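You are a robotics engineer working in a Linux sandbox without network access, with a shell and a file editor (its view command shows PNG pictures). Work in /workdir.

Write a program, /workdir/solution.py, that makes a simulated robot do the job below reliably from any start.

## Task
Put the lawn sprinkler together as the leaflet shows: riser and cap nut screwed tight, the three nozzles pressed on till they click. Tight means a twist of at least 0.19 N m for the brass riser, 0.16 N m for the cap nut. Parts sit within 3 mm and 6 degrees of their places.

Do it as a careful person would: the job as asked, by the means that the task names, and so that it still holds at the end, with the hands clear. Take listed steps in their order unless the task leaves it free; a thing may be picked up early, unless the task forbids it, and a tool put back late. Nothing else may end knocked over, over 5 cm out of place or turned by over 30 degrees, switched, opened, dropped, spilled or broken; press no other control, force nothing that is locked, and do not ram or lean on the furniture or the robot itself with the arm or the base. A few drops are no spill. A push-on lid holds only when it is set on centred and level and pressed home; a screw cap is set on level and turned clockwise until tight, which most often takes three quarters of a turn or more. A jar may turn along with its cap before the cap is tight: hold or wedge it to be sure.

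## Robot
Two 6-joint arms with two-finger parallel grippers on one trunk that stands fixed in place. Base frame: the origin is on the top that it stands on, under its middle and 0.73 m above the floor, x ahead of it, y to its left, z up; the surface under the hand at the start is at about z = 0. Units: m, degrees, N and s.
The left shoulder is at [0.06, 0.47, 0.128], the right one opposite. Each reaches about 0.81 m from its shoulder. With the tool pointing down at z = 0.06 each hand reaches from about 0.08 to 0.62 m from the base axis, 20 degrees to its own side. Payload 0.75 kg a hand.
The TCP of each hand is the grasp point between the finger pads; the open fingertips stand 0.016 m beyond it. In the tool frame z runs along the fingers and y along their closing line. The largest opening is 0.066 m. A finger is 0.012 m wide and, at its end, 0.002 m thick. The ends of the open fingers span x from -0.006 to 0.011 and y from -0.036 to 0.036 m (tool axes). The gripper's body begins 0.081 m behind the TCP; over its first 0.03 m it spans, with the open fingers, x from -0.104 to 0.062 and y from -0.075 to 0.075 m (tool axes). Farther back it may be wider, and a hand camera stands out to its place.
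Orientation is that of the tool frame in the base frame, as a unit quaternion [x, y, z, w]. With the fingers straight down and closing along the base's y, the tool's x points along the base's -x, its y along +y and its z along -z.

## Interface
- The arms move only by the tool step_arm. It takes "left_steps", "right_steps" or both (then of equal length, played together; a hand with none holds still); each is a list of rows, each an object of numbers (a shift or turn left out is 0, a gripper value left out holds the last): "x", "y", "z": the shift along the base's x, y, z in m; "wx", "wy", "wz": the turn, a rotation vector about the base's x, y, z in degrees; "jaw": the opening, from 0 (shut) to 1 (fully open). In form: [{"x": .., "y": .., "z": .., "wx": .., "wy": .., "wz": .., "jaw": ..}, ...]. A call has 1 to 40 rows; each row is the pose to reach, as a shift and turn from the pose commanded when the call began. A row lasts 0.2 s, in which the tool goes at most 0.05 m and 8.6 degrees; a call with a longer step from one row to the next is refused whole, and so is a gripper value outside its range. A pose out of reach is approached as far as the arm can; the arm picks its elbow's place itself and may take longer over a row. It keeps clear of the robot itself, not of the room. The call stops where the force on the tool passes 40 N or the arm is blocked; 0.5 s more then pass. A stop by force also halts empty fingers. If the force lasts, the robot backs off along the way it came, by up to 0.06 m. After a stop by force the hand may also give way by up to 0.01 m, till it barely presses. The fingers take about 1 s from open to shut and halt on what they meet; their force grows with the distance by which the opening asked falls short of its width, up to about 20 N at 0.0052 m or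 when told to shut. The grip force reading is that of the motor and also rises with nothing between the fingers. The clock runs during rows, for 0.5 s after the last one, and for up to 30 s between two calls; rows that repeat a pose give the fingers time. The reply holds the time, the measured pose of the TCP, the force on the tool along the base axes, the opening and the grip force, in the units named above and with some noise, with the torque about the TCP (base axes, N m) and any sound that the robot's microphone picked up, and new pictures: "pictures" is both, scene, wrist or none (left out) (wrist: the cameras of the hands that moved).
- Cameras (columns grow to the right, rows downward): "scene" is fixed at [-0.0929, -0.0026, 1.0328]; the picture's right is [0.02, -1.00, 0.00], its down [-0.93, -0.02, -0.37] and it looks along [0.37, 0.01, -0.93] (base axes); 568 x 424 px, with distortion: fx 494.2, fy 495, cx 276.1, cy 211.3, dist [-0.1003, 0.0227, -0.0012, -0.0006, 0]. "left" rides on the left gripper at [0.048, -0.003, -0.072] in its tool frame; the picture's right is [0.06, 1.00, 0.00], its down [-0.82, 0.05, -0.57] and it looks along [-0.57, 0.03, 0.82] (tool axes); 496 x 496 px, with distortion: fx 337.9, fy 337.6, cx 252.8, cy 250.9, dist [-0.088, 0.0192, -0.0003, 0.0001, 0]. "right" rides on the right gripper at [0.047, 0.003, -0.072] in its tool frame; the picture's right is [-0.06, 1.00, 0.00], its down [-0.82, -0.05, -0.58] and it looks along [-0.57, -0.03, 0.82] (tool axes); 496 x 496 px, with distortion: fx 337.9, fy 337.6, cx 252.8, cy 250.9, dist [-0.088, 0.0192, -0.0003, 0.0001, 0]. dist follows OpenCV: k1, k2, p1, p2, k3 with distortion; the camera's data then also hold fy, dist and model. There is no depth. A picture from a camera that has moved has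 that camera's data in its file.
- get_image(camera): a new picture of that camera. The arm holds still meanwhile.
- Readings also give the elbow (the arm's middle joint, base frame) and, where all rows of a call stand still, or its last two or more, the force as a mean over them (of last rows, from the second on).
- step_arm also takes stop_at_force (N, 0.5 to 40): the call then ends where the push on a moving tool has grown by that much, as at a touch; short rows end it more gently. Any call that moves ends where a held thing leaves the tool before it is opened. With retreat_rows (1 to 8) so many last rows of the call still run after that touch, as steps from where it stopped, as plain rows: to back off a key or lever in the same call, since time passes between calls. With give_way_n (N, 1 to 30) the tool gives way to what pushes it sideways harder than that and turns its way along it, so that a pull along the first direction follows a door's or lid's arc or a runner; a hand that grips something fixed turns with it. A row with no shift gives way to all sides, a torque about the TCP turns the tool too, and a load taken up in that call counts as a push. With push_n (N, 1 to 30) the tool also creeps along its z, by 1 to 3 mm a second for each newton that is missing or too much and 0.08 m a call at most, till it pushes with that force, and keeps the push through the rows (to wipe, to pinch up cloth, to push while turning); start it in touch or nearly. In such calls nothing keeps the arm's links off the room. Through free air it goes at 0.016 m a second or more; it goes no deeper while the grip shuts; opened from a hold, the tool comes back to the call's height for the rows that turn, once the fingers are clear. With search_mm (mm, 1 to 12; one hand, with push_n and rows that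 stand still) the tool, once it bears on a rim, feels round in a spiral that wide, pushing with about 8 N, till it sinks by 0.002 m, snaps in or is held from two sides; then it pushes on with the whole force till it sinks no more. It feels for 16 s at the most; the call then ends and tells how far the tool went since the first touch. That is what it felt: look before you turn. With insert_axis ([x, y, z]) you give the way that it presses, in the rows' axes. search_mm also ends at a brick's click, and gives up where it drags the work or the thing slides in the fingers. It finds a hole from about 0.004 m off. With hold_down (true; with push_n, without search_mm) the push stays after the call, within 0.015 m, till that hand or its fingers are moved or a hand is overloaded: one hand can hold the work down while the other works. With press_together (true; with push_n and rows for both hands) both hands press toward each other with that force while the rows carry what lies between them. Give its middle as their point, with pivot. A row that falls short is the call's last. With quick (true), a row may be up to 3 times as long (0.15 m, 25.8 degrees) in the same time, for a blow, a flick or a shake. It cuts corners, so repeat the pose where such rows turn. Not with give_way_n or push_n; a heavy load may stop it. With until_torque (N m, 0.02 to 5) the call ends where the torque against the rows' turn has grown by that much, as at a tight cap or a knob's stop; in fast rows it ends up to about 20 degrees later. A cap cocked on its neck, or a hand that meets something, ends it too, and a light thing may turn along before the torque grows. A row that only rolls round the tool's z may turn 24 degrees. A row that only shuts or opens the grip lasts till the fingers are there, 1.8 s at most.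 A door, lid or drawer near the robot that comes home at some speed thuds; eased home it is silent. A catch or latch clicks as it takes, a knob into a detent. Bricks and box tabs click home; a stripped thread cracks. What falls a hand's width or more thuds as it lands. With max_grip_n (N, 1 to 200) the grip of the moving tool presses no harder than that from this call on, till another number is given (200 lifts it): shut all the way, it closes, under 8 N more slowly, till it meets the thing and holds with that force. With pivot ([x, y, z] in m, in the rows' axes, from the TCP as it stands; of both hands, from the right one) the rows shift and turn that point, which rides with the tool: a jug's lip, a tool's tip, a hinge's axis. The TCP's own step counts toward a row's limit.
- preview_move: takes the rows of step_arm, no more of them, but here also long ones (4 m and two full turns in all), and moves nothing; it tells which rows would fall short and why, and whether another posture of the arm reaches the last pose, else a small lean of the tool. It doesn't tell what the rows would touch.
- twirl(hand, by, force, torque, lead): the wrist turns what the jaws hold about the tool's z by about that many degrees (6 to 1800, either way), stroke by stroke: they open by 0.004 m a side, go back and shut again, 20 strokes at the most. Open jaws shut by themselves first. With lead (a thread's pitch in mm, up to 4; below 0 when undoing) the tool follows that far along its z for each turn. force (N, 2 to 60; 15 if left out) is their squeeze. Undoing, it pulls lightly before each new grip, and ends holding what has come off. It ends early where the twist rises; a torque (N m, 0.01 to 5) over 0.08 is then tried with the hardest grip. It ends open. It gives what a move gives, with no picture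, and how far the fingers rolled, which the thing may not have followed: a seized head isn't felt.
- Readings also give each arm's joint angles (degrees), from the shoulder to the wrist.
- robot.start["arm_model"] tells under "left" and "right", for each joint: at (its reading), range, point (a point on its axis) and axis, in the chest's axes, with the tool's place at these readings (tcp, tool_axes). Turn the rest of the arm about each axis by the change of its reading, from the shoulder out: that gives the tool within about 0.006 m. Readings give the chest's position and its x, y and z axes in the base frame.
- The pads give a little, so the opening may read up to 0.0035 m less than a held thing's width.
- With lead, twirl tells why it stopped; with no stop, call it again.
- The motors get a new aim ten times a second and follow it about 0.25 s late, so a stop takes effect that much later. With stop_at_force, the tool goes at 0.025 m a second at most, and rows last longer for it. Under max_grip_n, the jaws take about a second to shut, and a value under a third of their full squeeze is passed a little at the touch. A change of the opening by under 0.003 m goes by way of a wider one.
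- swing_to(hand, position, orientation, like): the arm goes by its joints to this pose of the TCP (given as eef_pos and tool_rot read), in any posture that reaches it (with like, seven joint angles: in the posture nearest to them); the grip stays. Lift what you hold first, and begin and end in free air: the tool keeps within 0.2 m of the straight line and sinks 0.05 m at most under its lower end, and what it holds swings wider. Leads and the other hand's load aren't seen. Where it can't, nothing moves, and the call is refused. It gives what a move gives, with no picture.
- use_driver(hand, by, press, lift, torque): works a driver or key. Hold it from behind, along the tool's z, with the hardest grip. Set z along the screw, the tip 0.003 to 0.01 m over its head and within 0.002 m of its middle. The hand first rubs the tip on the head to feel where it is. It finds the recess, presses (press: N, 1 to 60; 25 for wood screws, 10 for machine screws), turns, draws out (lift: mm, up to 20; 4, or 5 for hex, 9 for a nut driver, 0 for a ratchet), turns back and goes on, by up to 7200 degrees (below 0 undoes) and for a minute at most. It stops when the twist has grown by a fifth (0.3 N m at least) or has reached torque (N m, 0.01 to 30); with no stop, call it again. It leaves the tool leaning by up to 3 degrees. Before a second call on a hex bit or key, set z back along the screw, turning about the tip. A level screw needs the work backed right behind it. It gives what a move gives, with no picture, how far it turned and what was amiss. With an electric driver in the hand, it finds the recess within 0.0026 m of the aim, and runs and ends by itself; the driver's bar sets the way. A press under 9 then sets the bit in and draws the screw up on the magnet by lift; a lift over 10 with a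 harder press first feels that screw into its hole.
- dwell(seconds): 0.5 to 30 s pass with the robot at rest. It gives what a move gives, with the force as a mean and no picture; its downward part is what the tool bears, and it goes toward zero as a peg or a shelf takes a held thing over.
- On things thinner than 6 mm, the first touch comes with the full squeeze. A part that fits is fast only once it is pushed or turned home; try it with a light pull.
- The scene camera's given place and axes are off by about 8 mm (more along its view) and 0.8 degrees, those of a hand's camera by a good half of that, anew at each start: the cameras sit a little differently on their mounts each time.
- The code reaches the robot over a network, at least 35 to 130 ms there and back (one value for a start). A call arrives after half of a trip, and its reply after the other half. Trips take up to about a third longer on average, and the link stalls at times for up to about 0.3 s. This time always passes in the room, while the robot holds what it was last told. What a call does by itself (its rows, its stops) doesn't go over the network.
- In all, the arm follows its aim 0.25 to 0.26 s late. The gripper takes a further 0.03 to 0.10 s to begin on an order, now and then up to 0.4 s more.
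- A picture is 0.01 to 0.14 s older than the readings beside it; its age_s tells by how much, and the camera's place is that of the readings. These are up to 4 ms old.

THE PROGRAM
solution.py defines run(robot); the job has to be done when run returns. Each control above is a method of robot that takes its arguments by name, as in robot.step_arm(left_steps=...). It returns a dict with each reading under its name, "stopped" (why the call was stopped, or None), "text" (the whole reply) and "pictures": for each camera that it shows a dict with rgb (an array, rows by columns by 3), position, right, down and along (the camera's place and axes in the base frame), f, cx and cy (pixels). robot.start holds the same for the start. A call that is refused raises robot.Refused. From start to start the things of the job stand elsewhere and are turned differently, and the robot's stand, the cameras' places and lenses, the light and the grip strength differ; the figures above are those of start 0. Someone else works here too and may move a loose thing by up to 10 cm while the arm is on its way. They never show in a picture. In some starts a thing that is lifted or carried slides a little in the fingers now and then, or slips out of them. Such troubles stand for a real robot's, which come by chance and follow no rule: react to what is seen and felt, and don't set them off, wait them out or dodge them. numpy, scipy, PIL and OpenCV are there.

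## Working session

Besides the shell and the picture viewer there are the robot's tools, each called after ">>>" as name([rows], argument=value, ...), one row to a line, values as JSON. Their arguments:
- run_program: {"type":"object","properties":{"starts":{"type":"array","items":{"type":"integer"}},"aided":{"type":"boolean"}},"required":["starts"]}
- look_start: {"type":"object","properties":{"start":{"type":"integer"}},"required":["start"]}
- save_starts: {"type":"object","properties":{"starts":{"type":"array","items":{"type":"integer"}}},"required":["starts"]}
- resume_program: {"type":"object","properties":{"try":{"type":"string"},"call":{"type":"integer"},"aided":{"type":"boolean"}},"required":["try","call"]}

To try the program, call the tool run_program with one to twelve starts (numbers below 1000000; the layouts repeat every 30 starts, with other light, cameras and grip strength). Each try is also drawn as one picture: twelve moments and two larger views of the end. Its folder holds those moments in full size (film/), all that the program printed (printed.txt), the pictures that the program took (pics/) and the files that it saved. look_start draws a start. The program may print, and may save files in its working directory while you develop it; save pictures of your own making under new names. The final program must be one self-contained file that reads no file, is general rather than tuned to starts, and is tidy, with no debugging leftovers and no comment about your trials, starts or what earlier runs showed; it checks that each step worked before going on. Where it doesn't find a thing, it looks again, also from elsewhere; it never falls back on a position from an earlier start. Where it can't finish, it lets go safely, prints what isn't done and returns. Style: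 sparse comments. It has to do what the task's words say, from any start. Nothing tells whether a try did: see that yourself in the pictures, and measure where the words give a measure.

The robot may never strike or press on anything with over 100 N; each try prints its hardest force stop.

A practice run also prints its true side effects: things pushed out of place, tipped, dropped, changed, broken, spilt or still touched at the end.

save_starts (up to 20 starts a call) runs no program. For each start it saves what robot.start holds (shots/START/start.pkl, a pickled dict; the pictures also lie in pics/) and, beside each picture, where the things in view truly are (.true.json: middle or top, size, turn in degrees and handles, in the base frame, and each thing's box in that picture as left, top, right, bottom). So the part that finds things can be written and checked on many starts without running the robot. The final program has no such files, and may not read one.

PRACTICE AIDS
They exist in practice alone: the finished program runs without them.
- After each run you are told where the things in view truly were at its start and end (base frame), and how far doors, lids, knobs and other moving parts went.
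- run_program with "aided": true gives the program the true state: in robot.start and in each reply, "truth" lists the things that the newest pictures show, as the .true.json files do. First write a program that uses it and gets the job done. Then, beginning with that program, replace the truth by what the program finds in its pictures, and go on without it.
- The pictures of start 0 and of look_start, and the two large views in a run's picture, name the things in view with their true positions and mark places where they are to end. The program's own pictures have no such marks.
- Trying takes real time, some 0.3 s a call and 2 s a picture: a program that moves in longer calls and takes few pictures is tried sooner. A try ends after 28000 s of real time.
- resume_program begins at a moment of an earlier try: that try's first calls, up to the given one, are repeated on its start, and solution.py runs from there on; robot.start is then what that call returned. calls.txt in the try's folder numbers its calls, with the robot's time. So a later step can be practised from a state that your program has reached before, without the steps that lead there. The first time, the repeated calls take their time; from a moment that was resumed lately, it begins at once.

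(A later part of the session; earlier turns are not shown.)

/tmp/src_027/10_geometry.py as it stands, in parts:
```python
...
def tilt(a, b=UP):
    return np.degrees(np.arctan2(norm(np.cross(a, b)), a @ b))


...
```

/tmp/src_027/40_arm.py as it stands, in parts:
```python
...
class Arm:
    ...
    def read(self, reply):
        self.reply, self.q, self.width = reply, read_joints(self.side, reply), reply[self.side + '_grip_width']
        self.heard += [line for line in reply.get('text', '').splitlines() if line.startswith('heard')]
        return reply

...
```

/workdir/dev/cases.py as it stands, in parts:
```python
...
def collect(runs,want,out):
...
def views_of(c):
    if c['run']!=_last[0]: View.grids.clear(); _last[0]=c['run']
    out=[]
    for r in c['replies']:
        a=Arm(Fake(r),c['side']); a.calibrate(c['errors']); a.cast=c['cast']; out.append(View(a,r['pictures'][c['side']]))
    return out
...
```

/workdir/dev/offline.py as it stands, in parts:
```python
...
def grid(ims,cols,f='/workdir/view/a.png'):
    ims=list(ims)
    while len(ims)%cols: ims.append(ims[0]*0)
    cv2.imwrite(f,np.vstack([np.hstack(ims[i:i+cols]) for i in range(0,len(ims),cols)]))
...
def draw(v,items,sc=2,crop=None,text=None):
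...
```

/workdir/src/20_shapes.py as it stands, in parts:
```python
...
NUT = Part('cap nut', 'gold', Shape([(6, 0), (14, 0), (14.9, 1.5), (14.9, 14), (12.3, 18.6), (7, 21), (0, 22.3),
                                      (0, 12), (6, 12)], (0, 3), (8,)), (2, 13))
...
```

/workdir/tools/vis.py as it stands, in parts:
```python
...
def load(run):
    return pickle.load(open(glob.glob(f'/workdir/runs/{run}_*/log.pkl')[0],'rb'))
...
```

```bash
cd /workdir && F='step left\| cal \|text: stops\|twist\|] foot foot'; for s in 382 384 385 388 389 405; do echo "== $s"; grep -v "$F" runs/028_start$s/out.txt | grep -B3 "SETBACK" | grep -v "^--" | sed 's/moved \[.*\] TRUE/TRUE/' | cut -c1-150; done
```

```text
== 382
[836 1079s] spigot spigot share 0.79 pos [300.66  96.58  85.5 ] tilt 0.1 moved [-6.98 -7.51 -0.22  0.11 -0.04  7.5 ] 
[841 1083s] held nozzle share 0.78 pos [301.41  97.7  122.32] tilt 0.5 TRUE [0.31, 0.097] 0.123 t1 y-27
[841 1083s] spigot spigot share 0.34 pos [302.4   99.24  85.75] tilt 0.0 moved [ 2.87  1.37  0.03 -0.01  0.02 -2.5 ] 
[841 1083s] SETBACK nozzle a spigot is not where it was
[1042 1298s] TRIAL 1.5 plunge 0 [1.85 1.54 1.55] False
[1044 1300s] held nozzle share 0.74 pos [431.8   53.92 131.9 ] tilt 9.7 TRUE [0.439, 0.051] 0.131 t0 y-55
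[1044 1300s] spigot spigot share 0.74 pos [430.92  53.76  85.18] tilt 0.1 moved [ 0.41  0.96 -0.13  0.05 -0.04  0.  ] 
[1044 1300s] SETBACK nozzle the nozzle has shifted in the fingers
== 384
[263 393s] SEAT bearing bush [0.04 0.05 0.56] inside 18.4 tilt 1.1252
[267 398s] perch bearing bush share 0.68 pos [364.08 -21.27  78.92] tilt 0.1 TRUE [0.365, -0.02] 0.074 t0 y24
[267 398s] coloured 0.49933064
[267 398s] SETBACK bearing bush the bearing bush is not seen on its place
[1093 1232s] rotor turned 1.0549
[1097 1236s] perch nozzle share 0.37 pos [322.57  46.72 102.24] tilt 0.1 TRUE [0.324, 0.046] 0.098 t4 y-129
[1097 1236s] coloured 0.86663246
[1097 1236s] SETBACK nozzle the nozzle is not seen on its place
== 385
[1020 1180s] spigot spigot share 0.61 pos [441.82  36.32  85.74] tilt 0.0 moved [ 0.02 -0.17  0.01  0.02 -0.   -0.  ] 
[1024 1184s] held nozzle share 0.89 pos [442.9   35.58 103.06] tilt 0.3 TRUE [0.443, 0.035] 0.104 t1 y90
[1024 1184s] TRIAL 0.0 plunge 1 [ 1.08 -0.74  4.62] False
[1025 1185s] SETBACK nozzle the nozzle has shifted in the fingers
[1043 1210s] coloured 0.0
[1043 1210s] plan nozzle 4.1454 direct left 10.0 squeeze 0.0
[1045 1215s] loose nozzle share 0.03 pos [430.13 191.56  12.22] tilt 0.0 TRUE [0.339, 0.229] 0.012 t0 y66
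[1045 1215s] SETBACK nozzle the nozzle is not where it was
== 388
[740 995s] TRIAL 0.8 slow 1 [ 0.41 -0.68  0.13] False
[742 997s] held nozzle share 0.86 pos [326.59 101.93 128.77] tilt 0.1 TRUE [0.323, 0.104] 0.128 t0 y48
[742 997s] spigot spigot share 0.40 pos [327.6  100.11  85.92] tilt 0.0 moved [-0.54  0.08  0.01  0.02 -0.02 -0.  ] 
[742 997s] SETBACK nozzle a spigot is not where it was
== 389
[294 485s] CHECKPOINT 4
[294 485s] plan cap nut 2.0021 direct right 20.0 squeeze 0.0
[297 493s] loose cap nut share 0.12 pos [ 486.24 -273.92   11.76] tilt 0.0 TRUE [0.431, -0.219] 0.012 t0 y-19
[297 493s] SETBACK cap nut the cap nut is not where it was
[563 867s] spigot spigot share 0.71 pos [316.93 -27.11  85.76] tilt 0.0 moved [-0.59 -0.35 -0.02 -0.02  0.01 -0.  ] 
[565 869s] held nozzle share 0.60 pos [314.9  -29.52 126.89] tilt 3.3 TRUE [0.311, -0.036] 0.138 t2 y103
[565 869s] spigot spigot share 0.72 pos [316.87 -27.65  85.79] tilt 0.0 moved [-0.47 -1.04  0.01  0.02 -0.01  0.  ] 
[566 870s] SETBACK nozzle the nozzle could not be lined up
[757 1061s] spigot spigot share 0.76 pos [343.25 112.87  85.08] tilt 0.0 moved [-0.35  1.57  0.04 -0.04 -0.   -0.  ] 
[760 1063s] held nozzle share 0.77 pos [344.49 114.97 113.5 ] tilt 0.4 TRUE [0.343, 0.111] 0.112 t1 y101
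[760 1063s] spigot spigot share 0.37 pos [343.3  111.55  85.03] tilt 0.0 moved [-0.43  0.2  -0.02  0.01 -0.01  0.  ] 
[760 1063s] SETBACK nozzle a spigot is not where it was
[849 1166s] spigot spigot share 0.43 pos [448.51  32.76  85.16] tilt 0.0 moved [ 0.91 -0.23  0.04  0.01  0.03  0.  ] 
[851 1169s] held nozzle share 0.68 pos [449.02  33.62 114.69] tilt 10.5 TRUE [0.445, 0.031] 0.11 t8 y19
[851 1169s] spigot spigot share 0.38 pos [446.8   30.09  85.15] tilt 0.0 moved [-0.78 -2.71  0.03  0.02  0.01 -2.5 ] 
[851 1169s] SETBACK nozzle a spigot is not where it was
== 405
[258 428s] SEAT bearing bush [-0.3   0.66  1.25] inside 18.4 tilt 2.956
[262 433s] perch bearing bush share 0.67 pos [365.53 130.81  77.28] tilt 0.2 TRUE [0.364, 0.131] 0.074 t0 y100
[262 433s] coloured 0.48195273
[262 433s] SETBACK bearing bush the bearing bush is not seen on its place
[1151 1334s] spigot spigot share 0.67 pos [445.97 129.47  85.57] tilt 0.0 moved [-0.26 -0.11 -0.05 -0.03 -0.03 -0.  ] 
[1158 1340s] held nozzle share 0.80 pos [447.97 128.45 100.89] tilt 1.3 TRUE [0.444, 0.13] 0.101 t2 y94
[1158 1340s] SEAT nozzle [ 2.47 -0.5   2.62] inside 2.5 tilt 1.2789
[1166 1346s] SETBACK nozzle the nozzle would not go on
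```

```bash
cd /workdir && cat > /tmp/c5.py <<'E'
exec(open('/workdir/dev/cases.py').read())
collect(['028'],lambda v:v['part']=='cap nut' and v['tag'] in('examined','loose','held','perch'),'/tmp/nut28.pkl')
C=[c for c in pickle.load(open('/tmp/nut28.pkl','rb')) if '400' in c['run']]; ims=[]
for c in C:
    if c['call'] in(344,347,355,369,371,378,383,632,636,643,648,670,683,687) or c['tag']=='examined' and 695<c['call']<730:
        for v in views_of(c): ims.append(draw(v,[(NUT,c['T'])],4,200,c['tag']+' %d t%.0f|%s'%(c['call'],tilt(c['T'][:3,2]),c['true'] and c['true']['tilt'])))
grid(ims[:24],6)
E
python3 /tmp/c5.py;  F='step left\| cal \|text: stops\|coloured\|twist\|] foot foot'; awk '/^\[695/{f=1} f' runs/028_start400/out.txt | grep -v "$F" | grep "examined" | cut -c1-150
```

```text
254
[712 952s] examined cap nut share 1.48 pos [409.41  78.63  34.83] tilt 136.7 moved  TRUE [0.417, 0.076] 0.016 t23 y56
[736 996s] examined cap nut share 1.46 pos [409.74  79.47  34.38] tilt 140.0 moved  TRUE [0.417, 0.076] 0.016 t23 y56
[760 1044s] examined cap nut share 1.39 pos [409.6   78.87  34.55] tilt 138.2 moved  TRUE [0.417, 0.076] 0.016 t23 y56
[784 1087s] examined cap nut share 1.44 pos [409.53  79.16  34.77] tilt 138.5 moved  TRUE [0.417, 0.076] 0.016 t23 y56
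[808 1133s] examined cap nut share 1.43 pos [413.87  79.14  36.6 ] tilt 167.7 moved  TRUE [0.417, 0.076] 0.016 t23 y56
[832 1181s] examined cap nut share 1.40 pos [414.02  79.36  37.1 ] tilt 168.8 moved  TRUE [0.417, 0.076] 0.016 t23 y56
```

View /workdir/view/a.png

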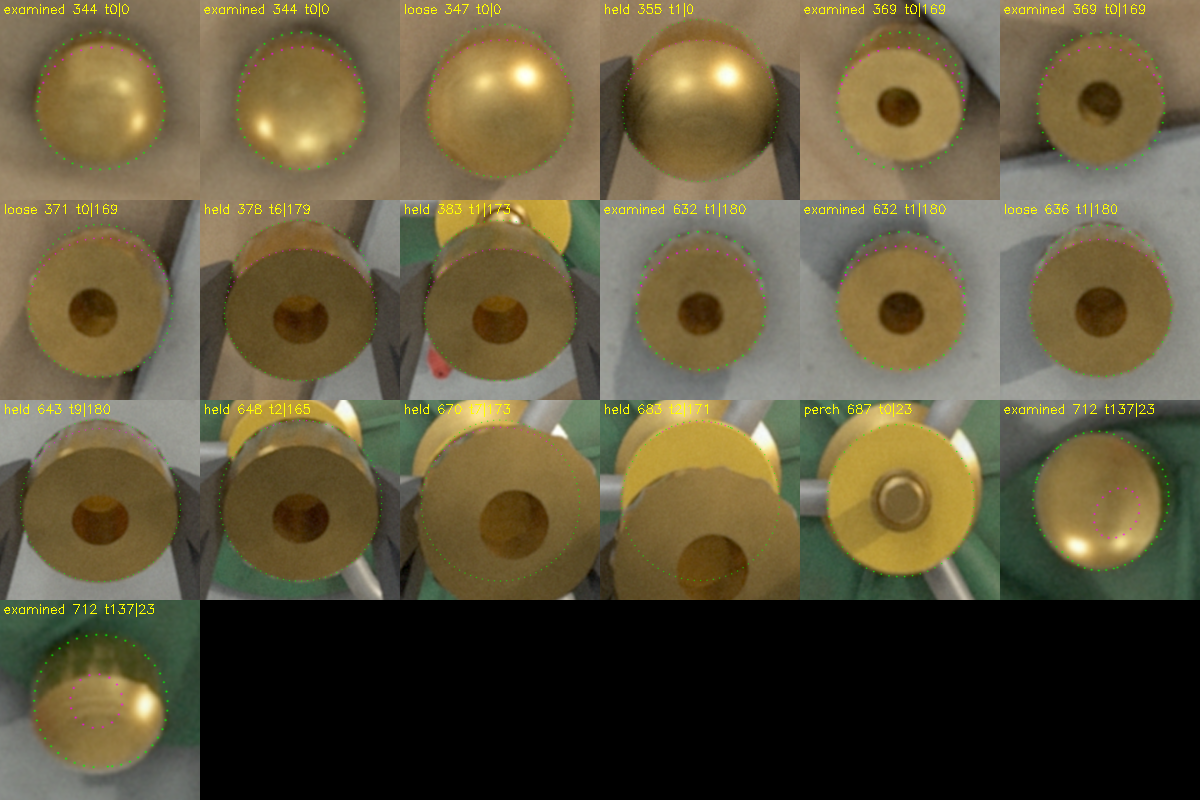

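```bash
cd /workdir; wc -l src/*.py dev/*.py; cat dev/build.sh; cat src/10_geometry.py src/20_shapes.py
```

```text
   130 src/10_geometry.py
   102 src/20_shapes.py
   280 src/30_vision.py
   229 src/40_arm.py
   151 src/50_bench.py
   147 src/60_hands.py
   171 src/70_survey.py
   154 src/75_plan.py
   349 src/80_job.py
    89 dev/aided.py
    36 dev/bushdata.py
    20 dev/bushtest.py
    26 dev/cases.py
     9 dev/common.py
    31 dev/cover.py
    23 dev/data.py
    38 dev/dims.py
    54 dev/drytest.py
    39 dev/exp10.py
    45 dev/exp11.py
     9 dev/exp12.py
    19 dev/exp13.py
    60 dev/exp14.py
    53 dev/exp15.py
    81 dev/exp5.py
    35 dev/exp6.py
    16 dev/exp7.py
    12 dev/exp8.py
    22 dev/exp9.py
    91 dev/hooks.py
    25 dev/joints.py
    30 dev/mock.py
    19 dev/nozdata.py
    30 dev/noztest.py
    18 dev/noztest2.py
    31 dev/offline.py
    62 dev/plantest.py
    20 dev/trials.py
  2756 total
#!/bin/bash
# usage: build.sh LIMIT [extra.py...]
cd /workdir; L=$1; shift; cat src/[1-8]*.py "$@" dev/hooks.py > solution.py; echo -e "\n\nLIMIT = $L" >> solution.py; python3 -m py_compile solution.py
"""Assembles the lawn sprinkler. Lengths are in metres and angles in degrees unless a name says otherwise."""
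from itertools import product

import cv2
import numpy as np
from numpy.linalg import inv, norm
from scipy.optimize import least_squares

MM = 0.001
BOARD = 0.012
UP = np.array([0.0, 0.0, 1.0])
DOWN = np.diag([-1.0, 1.0, -1.0])


class Failure(Exception):
    """A step did not work out."""


class NoWay(Failure):
    """The arm cannot get to a pose, and has not set out."""


# ---------------------------------------------------------------- geometry

def unit(v):
    return v / (norm(v, axis=-1, keepdims=True) + 1e-12)


def rot(x=0.0, y=0.0, z=0.0):
    return cv2.Rodrigues(np.radians([float(x), float(y), float(z)]))[0]


def rotvec(R):
    return np.degrees(cv2.Rodrigues(R)[0].ravel())


def pose(p=(0, 0, 0), R=np.eye(3)):
    T = np.eye(4)
    T[:3, :3], T[:3, 3] = R, p
    return T


def apply(T, X):
    return X @ T[:3, :3].T + T[:3, 3]


def raised(T, dz):
    return pose(UP * dz) @ T


def tilt(a, b=UP):
    return np.degrees(np.arctan2(norm(np.cross(a, b)), a @ b))


def bearing(v):
    return np.degrees(np.arctan2(v[1], v[0]))


def wrap(angle, period=360):
    return (angle + period / 2) % period - period / 2


def turning(a, b):
    """The shortest turn from direction a to direction b."""
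    return rot(*unit(np.cross(a, b)) * tilt(a, b))


def upright(T, p):
    return pose(p, turning(T[:3, 2], UP) @ T[:3, :3])


def leaning(angle, towards):
    return rot(z=towards) @ rot(y=angle)


# ---------------------------------------------------------------- kinematics

SHOULDER = {'left': np.array([0.06, 0.47, 0.128]), 'right': np.array([0.06, -0.47, 0.128])}
LINKS = np.array([[0, 0, 0], [59.55, 0, 300], [0, 0, 200], [0, 0, 100], [0, 0, 104.7], [0, 0, 95]]) * MM
AXES = np.eye(3)[[2, 1, 1, 2, 1, 2]]
LOWEST = np.array([-105, -45, 27, -110, 14, -172])
HIGHEST = np.array([105, 66, 150, 110, 120, 172])


def chain(q):
    """Tool pose from the shoulder, with each joint's place and axis."""
    p, R, places, axes = np.zeros(3), np.eye(3), [], []
    for angle, axis, link in zip(q, AXES, LINKS):
        places.append(p)
        axes.append(R @ axis)
        R = R @ rot(*axis * angle)
        p = p + R @ link
    return pose(p, R), np.array(places), np.array(axes)


def jacobian(q, point=(0, 0, 0)):
    """Shift of a point on the tool and turn of the tool, per degree of each joint."""
    T, places, axes = chain(q)
    return np.vstack([np.radians(np.cross(axes, apply(T, np.array(point)) - places).T), axes.T])


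def joints_for(T):
    """Elbow-up joint angles for a tool pose given from the shoulder, or None."""
    upper, fore, hand = norm(LINKS[1]), LINKS[2, 2] + LINKS[3, 2], LINKS[4, 2] + LINKS[5, 2]
    wrist = T[:3, 3] - hand * T[:3, 2]
    cosine = (wrist @ wrist - upper ** 2 - fore ** 2) / (2 * upper * fore)
    if abs(cosine) > 1:
        return None
    bend, crank = np.arccos(cosine), np.arctan2(LINKS[1, 0], LINKS[1, 2])
    lift = np.arctan2(norm(wrist[:2]), wrist[2]) - np.arctan2(fore * np.sin(bend), upper + fore * cosine)
    q = np.r_[bearing(wrist), np.degrees([lift - crank, bend + crank])]
    M = leaning(q[1] + q[2], q[0]).T @ T[:3, :3]
    return np.r_[q, bearing(M[:, 2]), np.degrees(np.arccos(min(M[2, 2], 1))), bearing([-M[2, 0], M[2, 1]])]


def difference(goal, T):
    return np.r_[goal[:3, 3] - T[:3, 3], rotvec(goal[:3, :3] @ T[:3, :3].T)]


def read_joints(side, reply):
    """The rounded joint readings, refined by the finer reading of the tool's pose."""
    q = np.delete(reply[side + '_joint angles'], 2) * ([-1, 1, 1, -1, 1, -1] if side == 'left' else 1.0)
    quat = np.array(reply[side + '_tool_rot'])
    R = rot(*unit(quat[:3]) * 2 * np.degrees(np.arctan2(norm(quat[:3]), quat[3])))
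    error = difference(pose(reply[side + '_eef_pos'] - SHOULDER[side], R), chain(q)[0])
    weight = 1 / np.repeat([0.1 * MM, 0.046], 3)
    J = jacobian(q) * weight[:, None]
    return q + np.linalg.solve(J.T @ J + np.eye(6) / 0.04 ** 2, J.T @ (error * weight))


# ---------------------------------------------------------------- the parts

class Shape:
    """A body of revolution. The profile is (radius, height) in mm, counter-clockwise."""

    def __init__(self, profile, creases=(), hidden=()):
        self.profile = np.array(profile) * MM
        self.creases, self.hidden = creases, hidden
        self.sides = np.roll(self.profile, -1, 0) - self.profile
        self.normals = unit(self.sides[:, ::-1] * [1, -1])
        self.radius, self.height = self.profile.max(0)
        corners = np.round(self.profile * 1e4).astype(np.int32) + np.int32([0, 4])
        corners[corners[:, 0] == 0, 0] = -10
        solid = cv2.fillPoly(np.zeros(corners.max(0)[::-1] + 5, np.uint8), [corners], 1)
        self.solid = cv2.erode(solid, np.ones((5, 5), np.uint8)) > 0
        around = np.radians(np.arange(0, 360, 15))
        self.rings = np.stack([np.c_[r * np.cos(around), r * np.sin(around), around * 0 + z] for r, z in self.profile])

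    def blocks(self, X, directions):
        reach = np.linspace(0, 1, 40)[1:, None] ** 1.5 * np.hypot(2 * self.radius, self.height)
        Y = (X[:, None] + directions[:, None] * reach) * 1e4
        rows = np.clip(Y[..., 2] + 4.5, 0, self.solid.shape[0] - 1).astype(int)
        columns = np.minimum(np.hypot(Y[..., 0], Y[..., 1]) + 0.5, self.solid.shape[1] - 1).astype(int)
        return self.solid[rows, columns].any(1)

    def edges(self, eye, spacing):
        """Visible edge points, their tangents, and whether each is on the outline."""
        away, above = np.hypot(eye[0], eye[1]) + 1e-9, eye[2]
        points, tangents, grazing = [], [], []
        for i, (r, z) in enumerate(self.profile):
            before, after = self.normals[i - 1], self.normals[i]
            if r > 0 and i not in self.hidden:
                count = max(12, int(2 * np.pi * r / spacing))
                f = (np.arange(count) + 0.5) * 2 * np.pi / count
                one, two = [n[0] * (away * np.cos(f) - r) + n[1] * (above - z) > 0 for n in (before, after)]
                graze = (one ^ two) & (before[0] * after[1] > before[1] * after[0])
                keep = graze | (one & two & (i in self.creases))
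                f = f[keep]
                points.append(np.c_[r * np.cos(f), r * np.sin(f), f * 0 + z])
                tangents.append(np.c_[-np.sin(f), np.cos(f), f * 0])
                grazing.append(graze[keep])
            cosine = (after[0] * r - after[1] * (above - z)) / (after[0] * away) if after[0] > 0.05 else 2
            if abs(cosine) < 1:
                count = max(1, round(norm(self.sides[i]) * away / norm(eye) / spacing))
                along = self.profile[i] + self.sides[i] * (np.arange(count)[:, None] + 0.5) / count
                for sign in (1, -1):
                    plane = np.array([[cosine, sign * np.sqrt(1 - cosine ** 2), 0], UP])
                    points.append(along @ plane)
                    tangents.append(np.tile(unit(self.sides[i]) @ plane, (count, 1)))
                    grazing.append(np.ones(count, bool))
        R = rot(z=bearing(eye))
        X, tangents, grazing = np.vstack(points) @ R.T, np.vstack(tangents) @ R.T, np.concatenate(grazing)
        back = unit(eye - X)
        seen = ~self.blocks(X, back)
        return X[seen], tangents[seen], (grazing & ~self.blocks(X, -back))[seen]


class Part:
    """A kind of part: its shapes with their offsets, its colour, and the band (mm) where it is gripped."""

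    def __init__(self, name, colour, shape, band=None, extras=()):
        self.name, self.colour, self.shape = name, colour, shape
        self.band = np.array(band or (0, 0)) * MM
        self.pieces = [(shape, np.zeros(3)), *extras]
        self.points = np.vstack([s.rings.reshape(-1, 3) + offset for s, offset in self.pieces])
        self.slices = np.array([np.vstack(pair) + offset for s, offset in self.pieces for pair in zip(s.rings, s.rings[1:])])
        self.width, self.height = 2 * shape.radius, shape.height
        self.round = not extras

    def core(self, X):
        """For points on the surface, points deep inside the same piece."""
        offsets = np.array([offset for _, offset in self.pieces])
        nearest = offsets[np.argmin(norm(X[:, None] - offsets, axis=2), 1)]
        return nearest + UP * np.clip(X[:, 2:], 0.2 * self.height, 0.8 * self.height)

    def edges(self, eye, spacing):
        found = [(offset, *s.edges(eye - offset, spacing)) for s, offset in self.pieces]
        return [np.concatenate(column) for column in zip(*[(X + offset, t, o) for offset, X, t, o in found])]


SPIGOTS = [rot(z=angle)[:, 0] * 80 * MM for angle in (0, 120, 240)]
SPIGOT_SHAPE = Shape([(0, 0), (9.3, 0), (9.3, 12.7), (4.6, 12.7), (4.6, 22), (0, 22)], (2, 3, 4))

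FOOT = Part('foot', 'green', Shape([(0, 0), (82, 0), (82, 4.5), (20.9, 24), (20.9, 43.5), (10.25, 43.5),
                                    (10.25, 20), (0, 20)], (4, 5), (3, 6)))
SCREEN = Part('grit screen', 'blue', Shape([(0, 0), (9.7, 0), (9.7, 17.4), (14.46, 17.4), (14.46, 26.5),
                                            (8.65, 26.5), (8.65, 3), (0, 3)], (4, 5), (6,)), (18, 26.5))
RISER = Part('brass riser', 'gold', Shape([(22, 0), (25.5, 0), (25.5, 25), (6.87, 29.9), (6.87, 66.9), (4.82, 69.3),
                                            (4.82, 76.7), (3.92, 79), (0, 79), (0, 20), (22, 20)], (2, 3, 4, 7), (1, 10)),
             (3, 24))
BUSH = Part('bearing bush', 'white', Shape([(7.47, 0), (13.9, 0), (13.9, 12.1), (7.47, 12.1)], (0, 1, 2, 3)), (2, 12))
ROTOR = Part('rotor', 'gold', Shape([(7.1, 0), (17.9, 0), (17.9, 24.7), (7.1, 24.7)], (2, 3)), (13, 24.7),
             [(SPIGOT_SHAPE, offset) for offset in SPIGOTS])
NUT = Part('cap nut', 'gold', Shape([(6, 0), (14, 0), (14.9, 1.5), (14.9, 14), (12.3, 18.6), (7, 21), (0, 22.3),
                                      (0, 12), (6, 12)], (0, 3), (8,)), (2, 13))
NOZZLE = Part('nozzle', 'red', Shape([(4.9, 0), (8.85, 0), (8.85, 12.3), (4.43, 23.7), (1.15, 23.7), (1.15, 10),
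                                      (4.9, 10)], (0, 3, 4), (5, 6)), (2, 12.3))
HUB = Part('hub', 'gold', ROTOR.shape)
SPIGOT = Part('spigot', 'gold', SPIGOT_SHAPE)
CONNECTOR = Part('hose connector', 'gold', Shape([(0, 0), (13, 0), (13, 50), (0, 50)]))
```

```bash
cd /workdir; cat src/30_vision.py
```

```text
# ---------------------------------------------------------------- pictures

MOUNT = {'left': pose(np.array([47.4, -2.7, -71.6]) * MM, rot(-28.06, -26.42, 83.61)),
         'right': pose(np.array([47.4, 2.9, -71.3]) * MM, rot(-26.86, -28.50, 90.19))}
# One finger as its camera sees it, in the tool frame, with y counted from its inner face.
FINGER_OUTLINE = np.array([[14.3, 12.7, -10], [9.59, 0.04, 15.59], [-0.7, -0.08, 15.29], [-9.68, 2.4, -10]]) * MM
FINGER_HULL = np.array([[10, 0, 16], [-1, 0, 16], [10, 2, 15], [-1, 2, 15], [24, 0, -62], [-31, 7, -72],
                        [24, 40, -62], [-31, 42, -72]]) * MM


def fingers(points, width):
    return np.array([(points + [0, width / 2, 0]) * [1, sign, 1] for sign in (1, -1)])


class View:
    """A picture from a hand's camera. Its pose follows the arm's calibration."""

    grids = {}

    def __init__(self, arm, picture):
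        self.arm, self.q, self.width, self.rgb = arm, arm.q, arm.width, picture['rgb']
        self.focus = np.array([picture['f'], picture.get('fy', picture['f'])])
        self.centre = np.array([picture['cx'], picture['cy']])
        self.dist = np.array(picture.get('dist', np.zeros(5)))
        self.size = np.array(self.rgb.shape[1::-1])
        self.log = cv2.GaussianBlur(np.log(self.rgb.astype(np.float32) + 12), (0, 0), 0.7)
        if arm.side not in self.grids:
            K = np.array([[self.focus[0], 0, self.centre[0]], [0, self.focus[1], self.centre[1]], [0, 0, 1]])
            uv = np.indices(self.size).T.reshape(-1, 1, 2).astype(np.float32)
            rays = cv2.undistortPointsIter(uv, K, self.dist, None, None, (cv2.TERM_CRITERIA_COUNT, 10, 0))
            self.grids[arm.side] = rays.reshape(*self.size[::-1], 2)
        self.grid = self.grids[arm.side]
        self.update()

    def update(self):
        self.tool = self.arm.tool(self.q)
        self.camera = self.tool @ self.arm.mount
        self.eye = self.camera[:3, 3]
        self.hidden = self.cover(apply(self.tool, fingers(FINGER_HULL, self.width)), 4)

    def flat(self, X):
        P = (X - self.eye) @ self.camera[:3, :3]
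        return P[..., :2] / np.maximum(P[..., 2:], 0.002)

    def pixels(self, X):
        xy = np.clip(self.flat(X), -3, 3)
        x, y, (k1, k2, p1, p2, k3) = xy[..., 0], xy[..., 1], self.dist
        r = x * x + y * y
        skew = np.stack([2 * p1 * x * y + p2 * (r + 2 * x * x), p1 * (r + 2 * y * y) + 2 * p2 * x * y], -1)
        return (xy * (1 + r * (k1 + r * (k2 + r * k3)))[..., None] + skew) * self.focus + self.centre

    def on_plane(self, uv, z):
        """Where the rays of these pixels meet a level plane."""
        u, v = np.clip(np.round(uv).astype(int), 0, self.size - 1).T
        ray = self.grid[v, u] @ self.camera[:3, :2].T + self.camera[:3, 2]
        return self.eye + ray * (z - self.eye[2]) / np.minimum(ray[..., 2:], -1e-3)

    def cover(self, clouds, margin):
        """The pixels that these convex clouds of points cover."""
        canvas = np.zeros((800, 800), np.uint8)
        for cloud in clouds:
            cv2.fillConvexPoly(canvas, cv2.convexHull(np.int32(np.clip(self.flat(cloud), -40, 40) * 350 + 400.5)), 1)
        canvas = cv2.dilate(canvas, np.ones((2 * margin + 1,) * 2, np.uint8))
        return cv2.remap(canvas, self.grid * 350 + 400, None, cv2.INTER_NEAREST) > 0

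    def shows(self, X, margin=3):
        uv = self.pixels(X)
        u, v = np.clip(uv.astype(int), 0, self.size - 1).T
        return ((uv > margin) & (uv < self.size - 1 - margin)).all(-1) & ~self.hidden[v, u]

    def across(self, X, tangents):
        uv = self.pixels(X)
        return uv, unit(self.pixels(X + tangents * 0.1 * MM) - uv)[:, ::-1] * [1, -1]

    def silhouette(self, part, T, margin=0):
        canvas = np.zeros(self.size[::-1], np.uint8)
        for points in np.int32(self.pixels(apply(T, part.slices)) * 8):
            cv2.fillConvexPoly(canvas, cv2.convexHull(points), 1, shift=3)
        return (cv2.dilate(canvas, np.ones((2 * margin + 1,) * 2, np.uint8)) if margin else canvas) > 0

    def colour(self, name):
        """How surely each pixel has this colour, from 0 to 1."""
        r, g, b = (self.log - self.arm.cast).transpose(2, 0, 1)
        if name == 'white':
            size = int(0.008 * self.focus[0] / max(self.eye[2], 0.08)) * 2 + 1
            light = (g + b) / 2
            brighter = cv2.morphologyEx(light, cv2.MORPH_TOPHAT, cv2.getStructuringElement(cv2.MORPH_ELLIPSE, (size, size)))
            nearby = cv2.dilate(cv2.medianBlur(brighter, 5), np.ones((size, size), np.uint8))
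            score = np.minimum((brighter - np.maximum(0.07, 0.35 * nearby - 0.04)) / 0.08, (0.34 - np.hypot(r - g, g - b)) / 0.08)
        elif name == 'gold':
            score = np.minimum((g - b - 0.39) / 0.15, (0.32 - abs(r - g - 0.25)) / 0.1)
        else:
            score = {'green': g - 0.6 * r - 0.4 * b - 0.08, 'red': r - 1.4 * g + 0.4 * b - 0.22,
                     'blue': b - 0.5 * (r + g) - 0.2}[name] / 0.15
        return np.clip(score, 0, 1)

    def blobs(self, colour, known=()):
        """Patches of this colour that the known things do not explain: place on the bench, diameter and outline."""
        mask = (self.colour(colour) > 0.5) & ~self.hidden
        for thing in known:
            if thing.part.colour == colour and (thing.middle - self.eye) @ self.camera[:3, 2] > 0.05:
                mask &= ~self.silhouette(thing.part, thing.pose, 6)
        mask = cv2.morphologyEx(np.uint8(mask), cv2.MORPH_CLOSE, np.ones((3, 3), np.uint8))
        found = []
        for outline in cv2.findContours(mask, cv2.RETR_EXTERNAL, cv2.CHAIN_APPROX_NONE)[0]:
            moments = cv2.moments(outline)
            if moments['m00'] > 30:
                point = self.on_plane(np.array([moments['m10'], moments['m01']]) / moments['m00'], 0.02)
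                scale = (point - self.eye) @ self.camera[:3, 2] / self.focus[0]
                found.append((point, (2 * np.sqrt(moments['m00'] / np.pi) + 1) * scale, outline))
        return found


def sample(image, uv):
    return cv2.remap(image, uv.astype(np.float32), None, cv2.INTER_LINEAR, borderValue=(np.nan,) * 3)


def edge_offsets(image, uv, normals, outline, reach):
    """Distance along each normal to the nearest strong edge, and how clear that edge is."""
    steps = np.arange(-reach - 1, reach + 1.01, 0.5)
    line, along = uv[:, None] + normals[:, None] * steps[:, None], (normals[:, ::-1] * [-1, 1])[:, None]
    values = sum(sample(image, line + k * along) for k in (-1.5, 0, 1.5)) / 3
    change = np.nan_to_num(values[:, 4:] - values[:, :-4])
    light = change.mean(2)
    hue = norm(change - light[..., None], axis=2)
    strength, steps = np.where(outline[:, None], np.hypot(0.15 * light, hue), np.hypot(light, 2 * hue)), steps[2:-2]
    before, here, after = strength[:, :-2], strength[:, 1:-1], strength[:, 2:]
    peak = (here >= before) & (here > after) & (before > 0) & (after > 0)
    best = np.arange(len(uv)), np.argmax(peak * here * np.exp(-0.8 * (steps[1:-1] / reach) ** 2), 1)
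    fine = 0.25 * (before - after) / np.minimum(before - 2 * here + after, -1e-9)
    return steps[1:-1][best[1]] + np.clip(fine[best], -0.25, 0.25), np.clip((here * peak)[best] / 0.06 - 0.33, 0, 1)


def colour_offsets(image, uv, normals, reach):
    """Distance along each outward normal to where the part's colour ends, and how clearly it ends."""
    steps = np.arange(-reach - 4, reach + 5.0)
    values, n = sample(image, uv[:, None] + normals[:, None] * steps[:, None]), len(steps)
    drop = np.nan_to_num(sum(values[:, 4 - k:n - 4 - k] - values[:, 4 + k:n - 4 + k] for k in (1, 2, 4)) / 3)
    best = np.argmax(drop * np.exp(-0.5 * (steps[4:-4] / reach) ** 2), 1)
    return steps[4:-4][best], np.clip(drop[np.arange(len(uv)), best] * 2 - 0.5, 0, 1)


def fit(views, part, guess, doubt, rough=(), fine=(6, 4, 2.5, 2), axes=np.eye(3), held=False):
    """Moves the guessed pose till the part's edges lie on those in the pictures.

    doubt: how far the guess may be off, in mm along and degrees about the axes. rough, fine: search widths in
    pixels, for the border of the part's colour and for sharp edges. Returns the share of edges found and the pose.
    """
    T, spread = guess, np.array(doubt) * np.repeat([MM, 1], 3)
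    masks = [np.where(view.hidden & (not held), np.float32('nan'), np.float32(1)) for view in views]
    colours = [view.colour(part.colour) * mask for view, mask in zip(views, masks)] if rough else masks
    logs = [view.log * mask[..., None] for view, mask in zip(views, masks)]
    share = 0.0
    for stage, reach in enumerate([*rough, *fine]):
        J, offsets, clear = [], [], []
        by_colour = stage < len(rough)
        for view, colour, log in zip(views, colours, logs):
            eye = apply(inv(T), view.eye)
            local, tangents, outline = part.edges(eye, norm(eye) / view.focus[0] * 4)
            X = apply(T, local)
            between = held and abs(apply(inv(view.tool), X)[:, 1]) < view.width / 2 + 0.003
            keep = (view.shows(X) | between) & (outline | (not by_colour))
            if keep.sum() < 8:
                continue
            X, local, outline = X[keep], local[keep], outline[keep]
            uv, normals = view.across(X, tangents[keep] @ T[:3, :3].T)
            if by_colour:
                inner = view.pixels(apply(T, part.core(local)))
                normals *= np.sign(((uv - inner) * normals).sum(1))[:, None]
            offset, weight = (colour_offsets(colour, uv, normals, reach) if by_colour
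                              else edge_offsets(log, uv, normals, outline, reach))
            moves = [*axes.T, *(np.radians(np.cross(axis, X - T[:3, 3])) for axis in axes.T)]
            J.append(np.stack([((view.pixels(X + 1e-5 * m) - uv) * normals).sum(1) * 1e5 for m in moves], 1))
            offsets.append(offset)
            clear.append(weight)
        if not J:
            return 0.0, T
        J, offsets, clear = np.vstack(J), np.concatenate(offsets), np.concatenate(clear)
        home, step = (difference(guess, T).reshape(2, 3) @ axes).ravel(), np.zeros(6)
        for k in range(6):
            scale = max(2 if by_colour else 0.6, reach * 0.6 ** (k + 1 - by_colour))
            weight = clear / (1 + ((offsets - J @ step) / scale) ** 2) ** 2 / (9 if by_colour else 1)
            step = np.linalg.solve(J.T @ (J * weight[:, None]) + np.diag(spread ** -2.0),
                                   J.T @ (weight * offsets) + home / spread ** 2)
        share = np.mean(clear * (abs(offsets - J @ step) < (3 if by_colour else 1)))
        T = pose(T[:3, 3] + axes @ step[:3], rot(*axes @ step[3:]) @ T[:3, :3])
    return share, T


def best(scored):
    return max(scored, key=lambda item: item[0])


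def patch(view, part, point, known):
    """The pixels of the part's colour that belong to whatever lies near this point."""
    blobs = [blob for blob in view.blobs(part.colour, known) if norm(blob[0] - point) < 0.13]
    canvas = np.zeros(view.size[::-1], np.uint8)
    if blobs:
        main = best((min(blob[1], part.width) - 0.4 * norm(blob[0] - point), blob) for blob in blobs)[1]
        for place, _, outline in blobs:
            if norm(place - main[0]) < (0.012 if part.round else 0.105):
                cv2.fillPoly(canvas, [outline], 1)
    return canvas > 0


def attitudes(part):
    if not part.round:
        tilts = [np.eye(3)] + [rot(*rot(z=angle)[:, 0] * 12) for angle in range(0, 360, 60)]
        return [R @ rot(z=angle) for R in tilts for angle in range(0, 120, 6)]
    counts = {angle: max(1, round(18 * np.sin(np.radians(angle)))) for angle in range(0, 181, 18)}
    return [leaning(angle, 360 * k / count) for angle, count in counts.items() for k in range(count)]


def recognise(views, part, point, known):
    """How well the part can explain two views of this point, in any attitude; and its pose."""
    def middle(mask):
        moments = cv2.moments(np.uint8(mask), True)
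        return np.array([moments['m10'], moments['m01']]) / max(moments['m00'], 1)

    def drawn(what, T):
        return [view.silhouette(what, T) & ~view.hidden for view in views]

    def overlap(T):
        return np.mean([np.count_nonzero(a & b) / np.count_nonzero(a | b) for a, b in zip(drawn(part, T), masks)])

    def centred(T):
        centre = apply(T, UP * part.height / 2)
        J = np.vstack([(view.pixels(centre + np.eye(3) * MM) - view.pixels(centre)).T for view in views])
        off = np.concatenate([aim - middle(mask) for aim, mask in zip(middles, drawn(body, T))])
        return pose(np.linalg.solve(J.T @ J + 0.01 * np.eye(3), J.T @ off) * MM) @ T

    def judged(guess, doubt):
        share, T = fit(views, part, guess, doubt, (8, 4) if part.colour != 'white' else (), (8, 5, 3, 2.5))
        lowest = apply(T, part.points)[:, 2].min()
        return share + overlap(T) - 30 * max(0, -0.005 - lowest) - 5 * max(0, lowest - BOARD - 0.005), T

    body, inward = part if part.round else HUB, pose(UP * -0.35 * part.height)
    masks = [patch(view, part, point, known) for view in views]
    if not all(mask.any() for mask in masks):
        return 0.0, None
    middles = [middle(patch(view, body, point, known)) for view in views]
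    start = centred(centred(pose(point) @ inward))
    guesses = [start @ inv(inward) @ pose(R=R) @ inward for R in attitudes(part)]
    ranked, varied = sorted(map(centred, guesses) if part.round else guesses, key=overlap, reverse=True), []
    for T in ranked[:40]:
        if all(tilt(T[:3, 2], other[:3, 2]) > (30 if part.round else 5) for other in varied):
            varied.append(T)
    score, T = best(judged(T, (4, 4, 4, 12, 12, 12)) for T in varied[:7] + [start, guesses[-1]] * part.round)
    if part is BUSH and T[2, 2] < 0:
        T = T @ pose(UP * part.height, DOWN)
    level = BOARD * (start[2, 3] > BOARD / 2)
    standing, S = best(judged(upright(T, [*p[:2], level]), (4, 4, 0.5, 0.2, 0.2, 3)) for p in (start[:3, 3], T[:3, 3]))
    # The nut's side mirrors the bench, which makes it look tilted.
    slight, if_slight, otherwise = (40, 0.4, 0.15) if part is NUT else (8, 0.25, 0.08)
    if standing > score - (if_slight if tilt(T[:3, 2]) < slight else otherwise):
        score, T = max(score, standing), S
    return score, pose(T[:3, 3], leaning(tilt(T[:3, 2]), bearing(T[:3, 2]))) if part.round else T


def find_fingers(views):
    """Where the tool point lies in the camera's frame, from the outline of the dark open fingers."""
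    view = views[0]
    bright = np.median([v.log.mean(2) for v in views], 0).astype(np.float32)
    corners = apply(view.tool, fingers(FINGER_OUTLINE, view.width))
    points, tangents = [], []
    for sign, finger in zip((1, -1), corners):
        for a, b, count in zip(finger, finger[1:], (14, 8, 14)):
            points.append(a + (b - a) * np.linspace(0.1, 0.9, count)[:, None])
            tangents.append(np.tile(sign * unit(b - a), (count, 1)))
    X = np.vstack(points)
    normals = view.across(X, np.vstack(tangents))[1]
    shift = np.zeros(3)
    for span, gap in ((16, 6), (4, 3), (1, 1.5), (0.3, 1)):
        shifts = shift + (np.indices((13, 13, 13)).reshape(3, -1).T - 6) / 6 * span * MM
        uv = view.pixels(X + shifts[:, None])
        contrast = np.nan_to_num(sample(bright, uv - gap * normals) - sample(bright, uv + gap * normals))
        shift = shifts[np.argmax(np.minimum(contrast, 1.2).mean(1))]
    return apply(inv(view.camera), view.tool[:3, 3] + shift)
```

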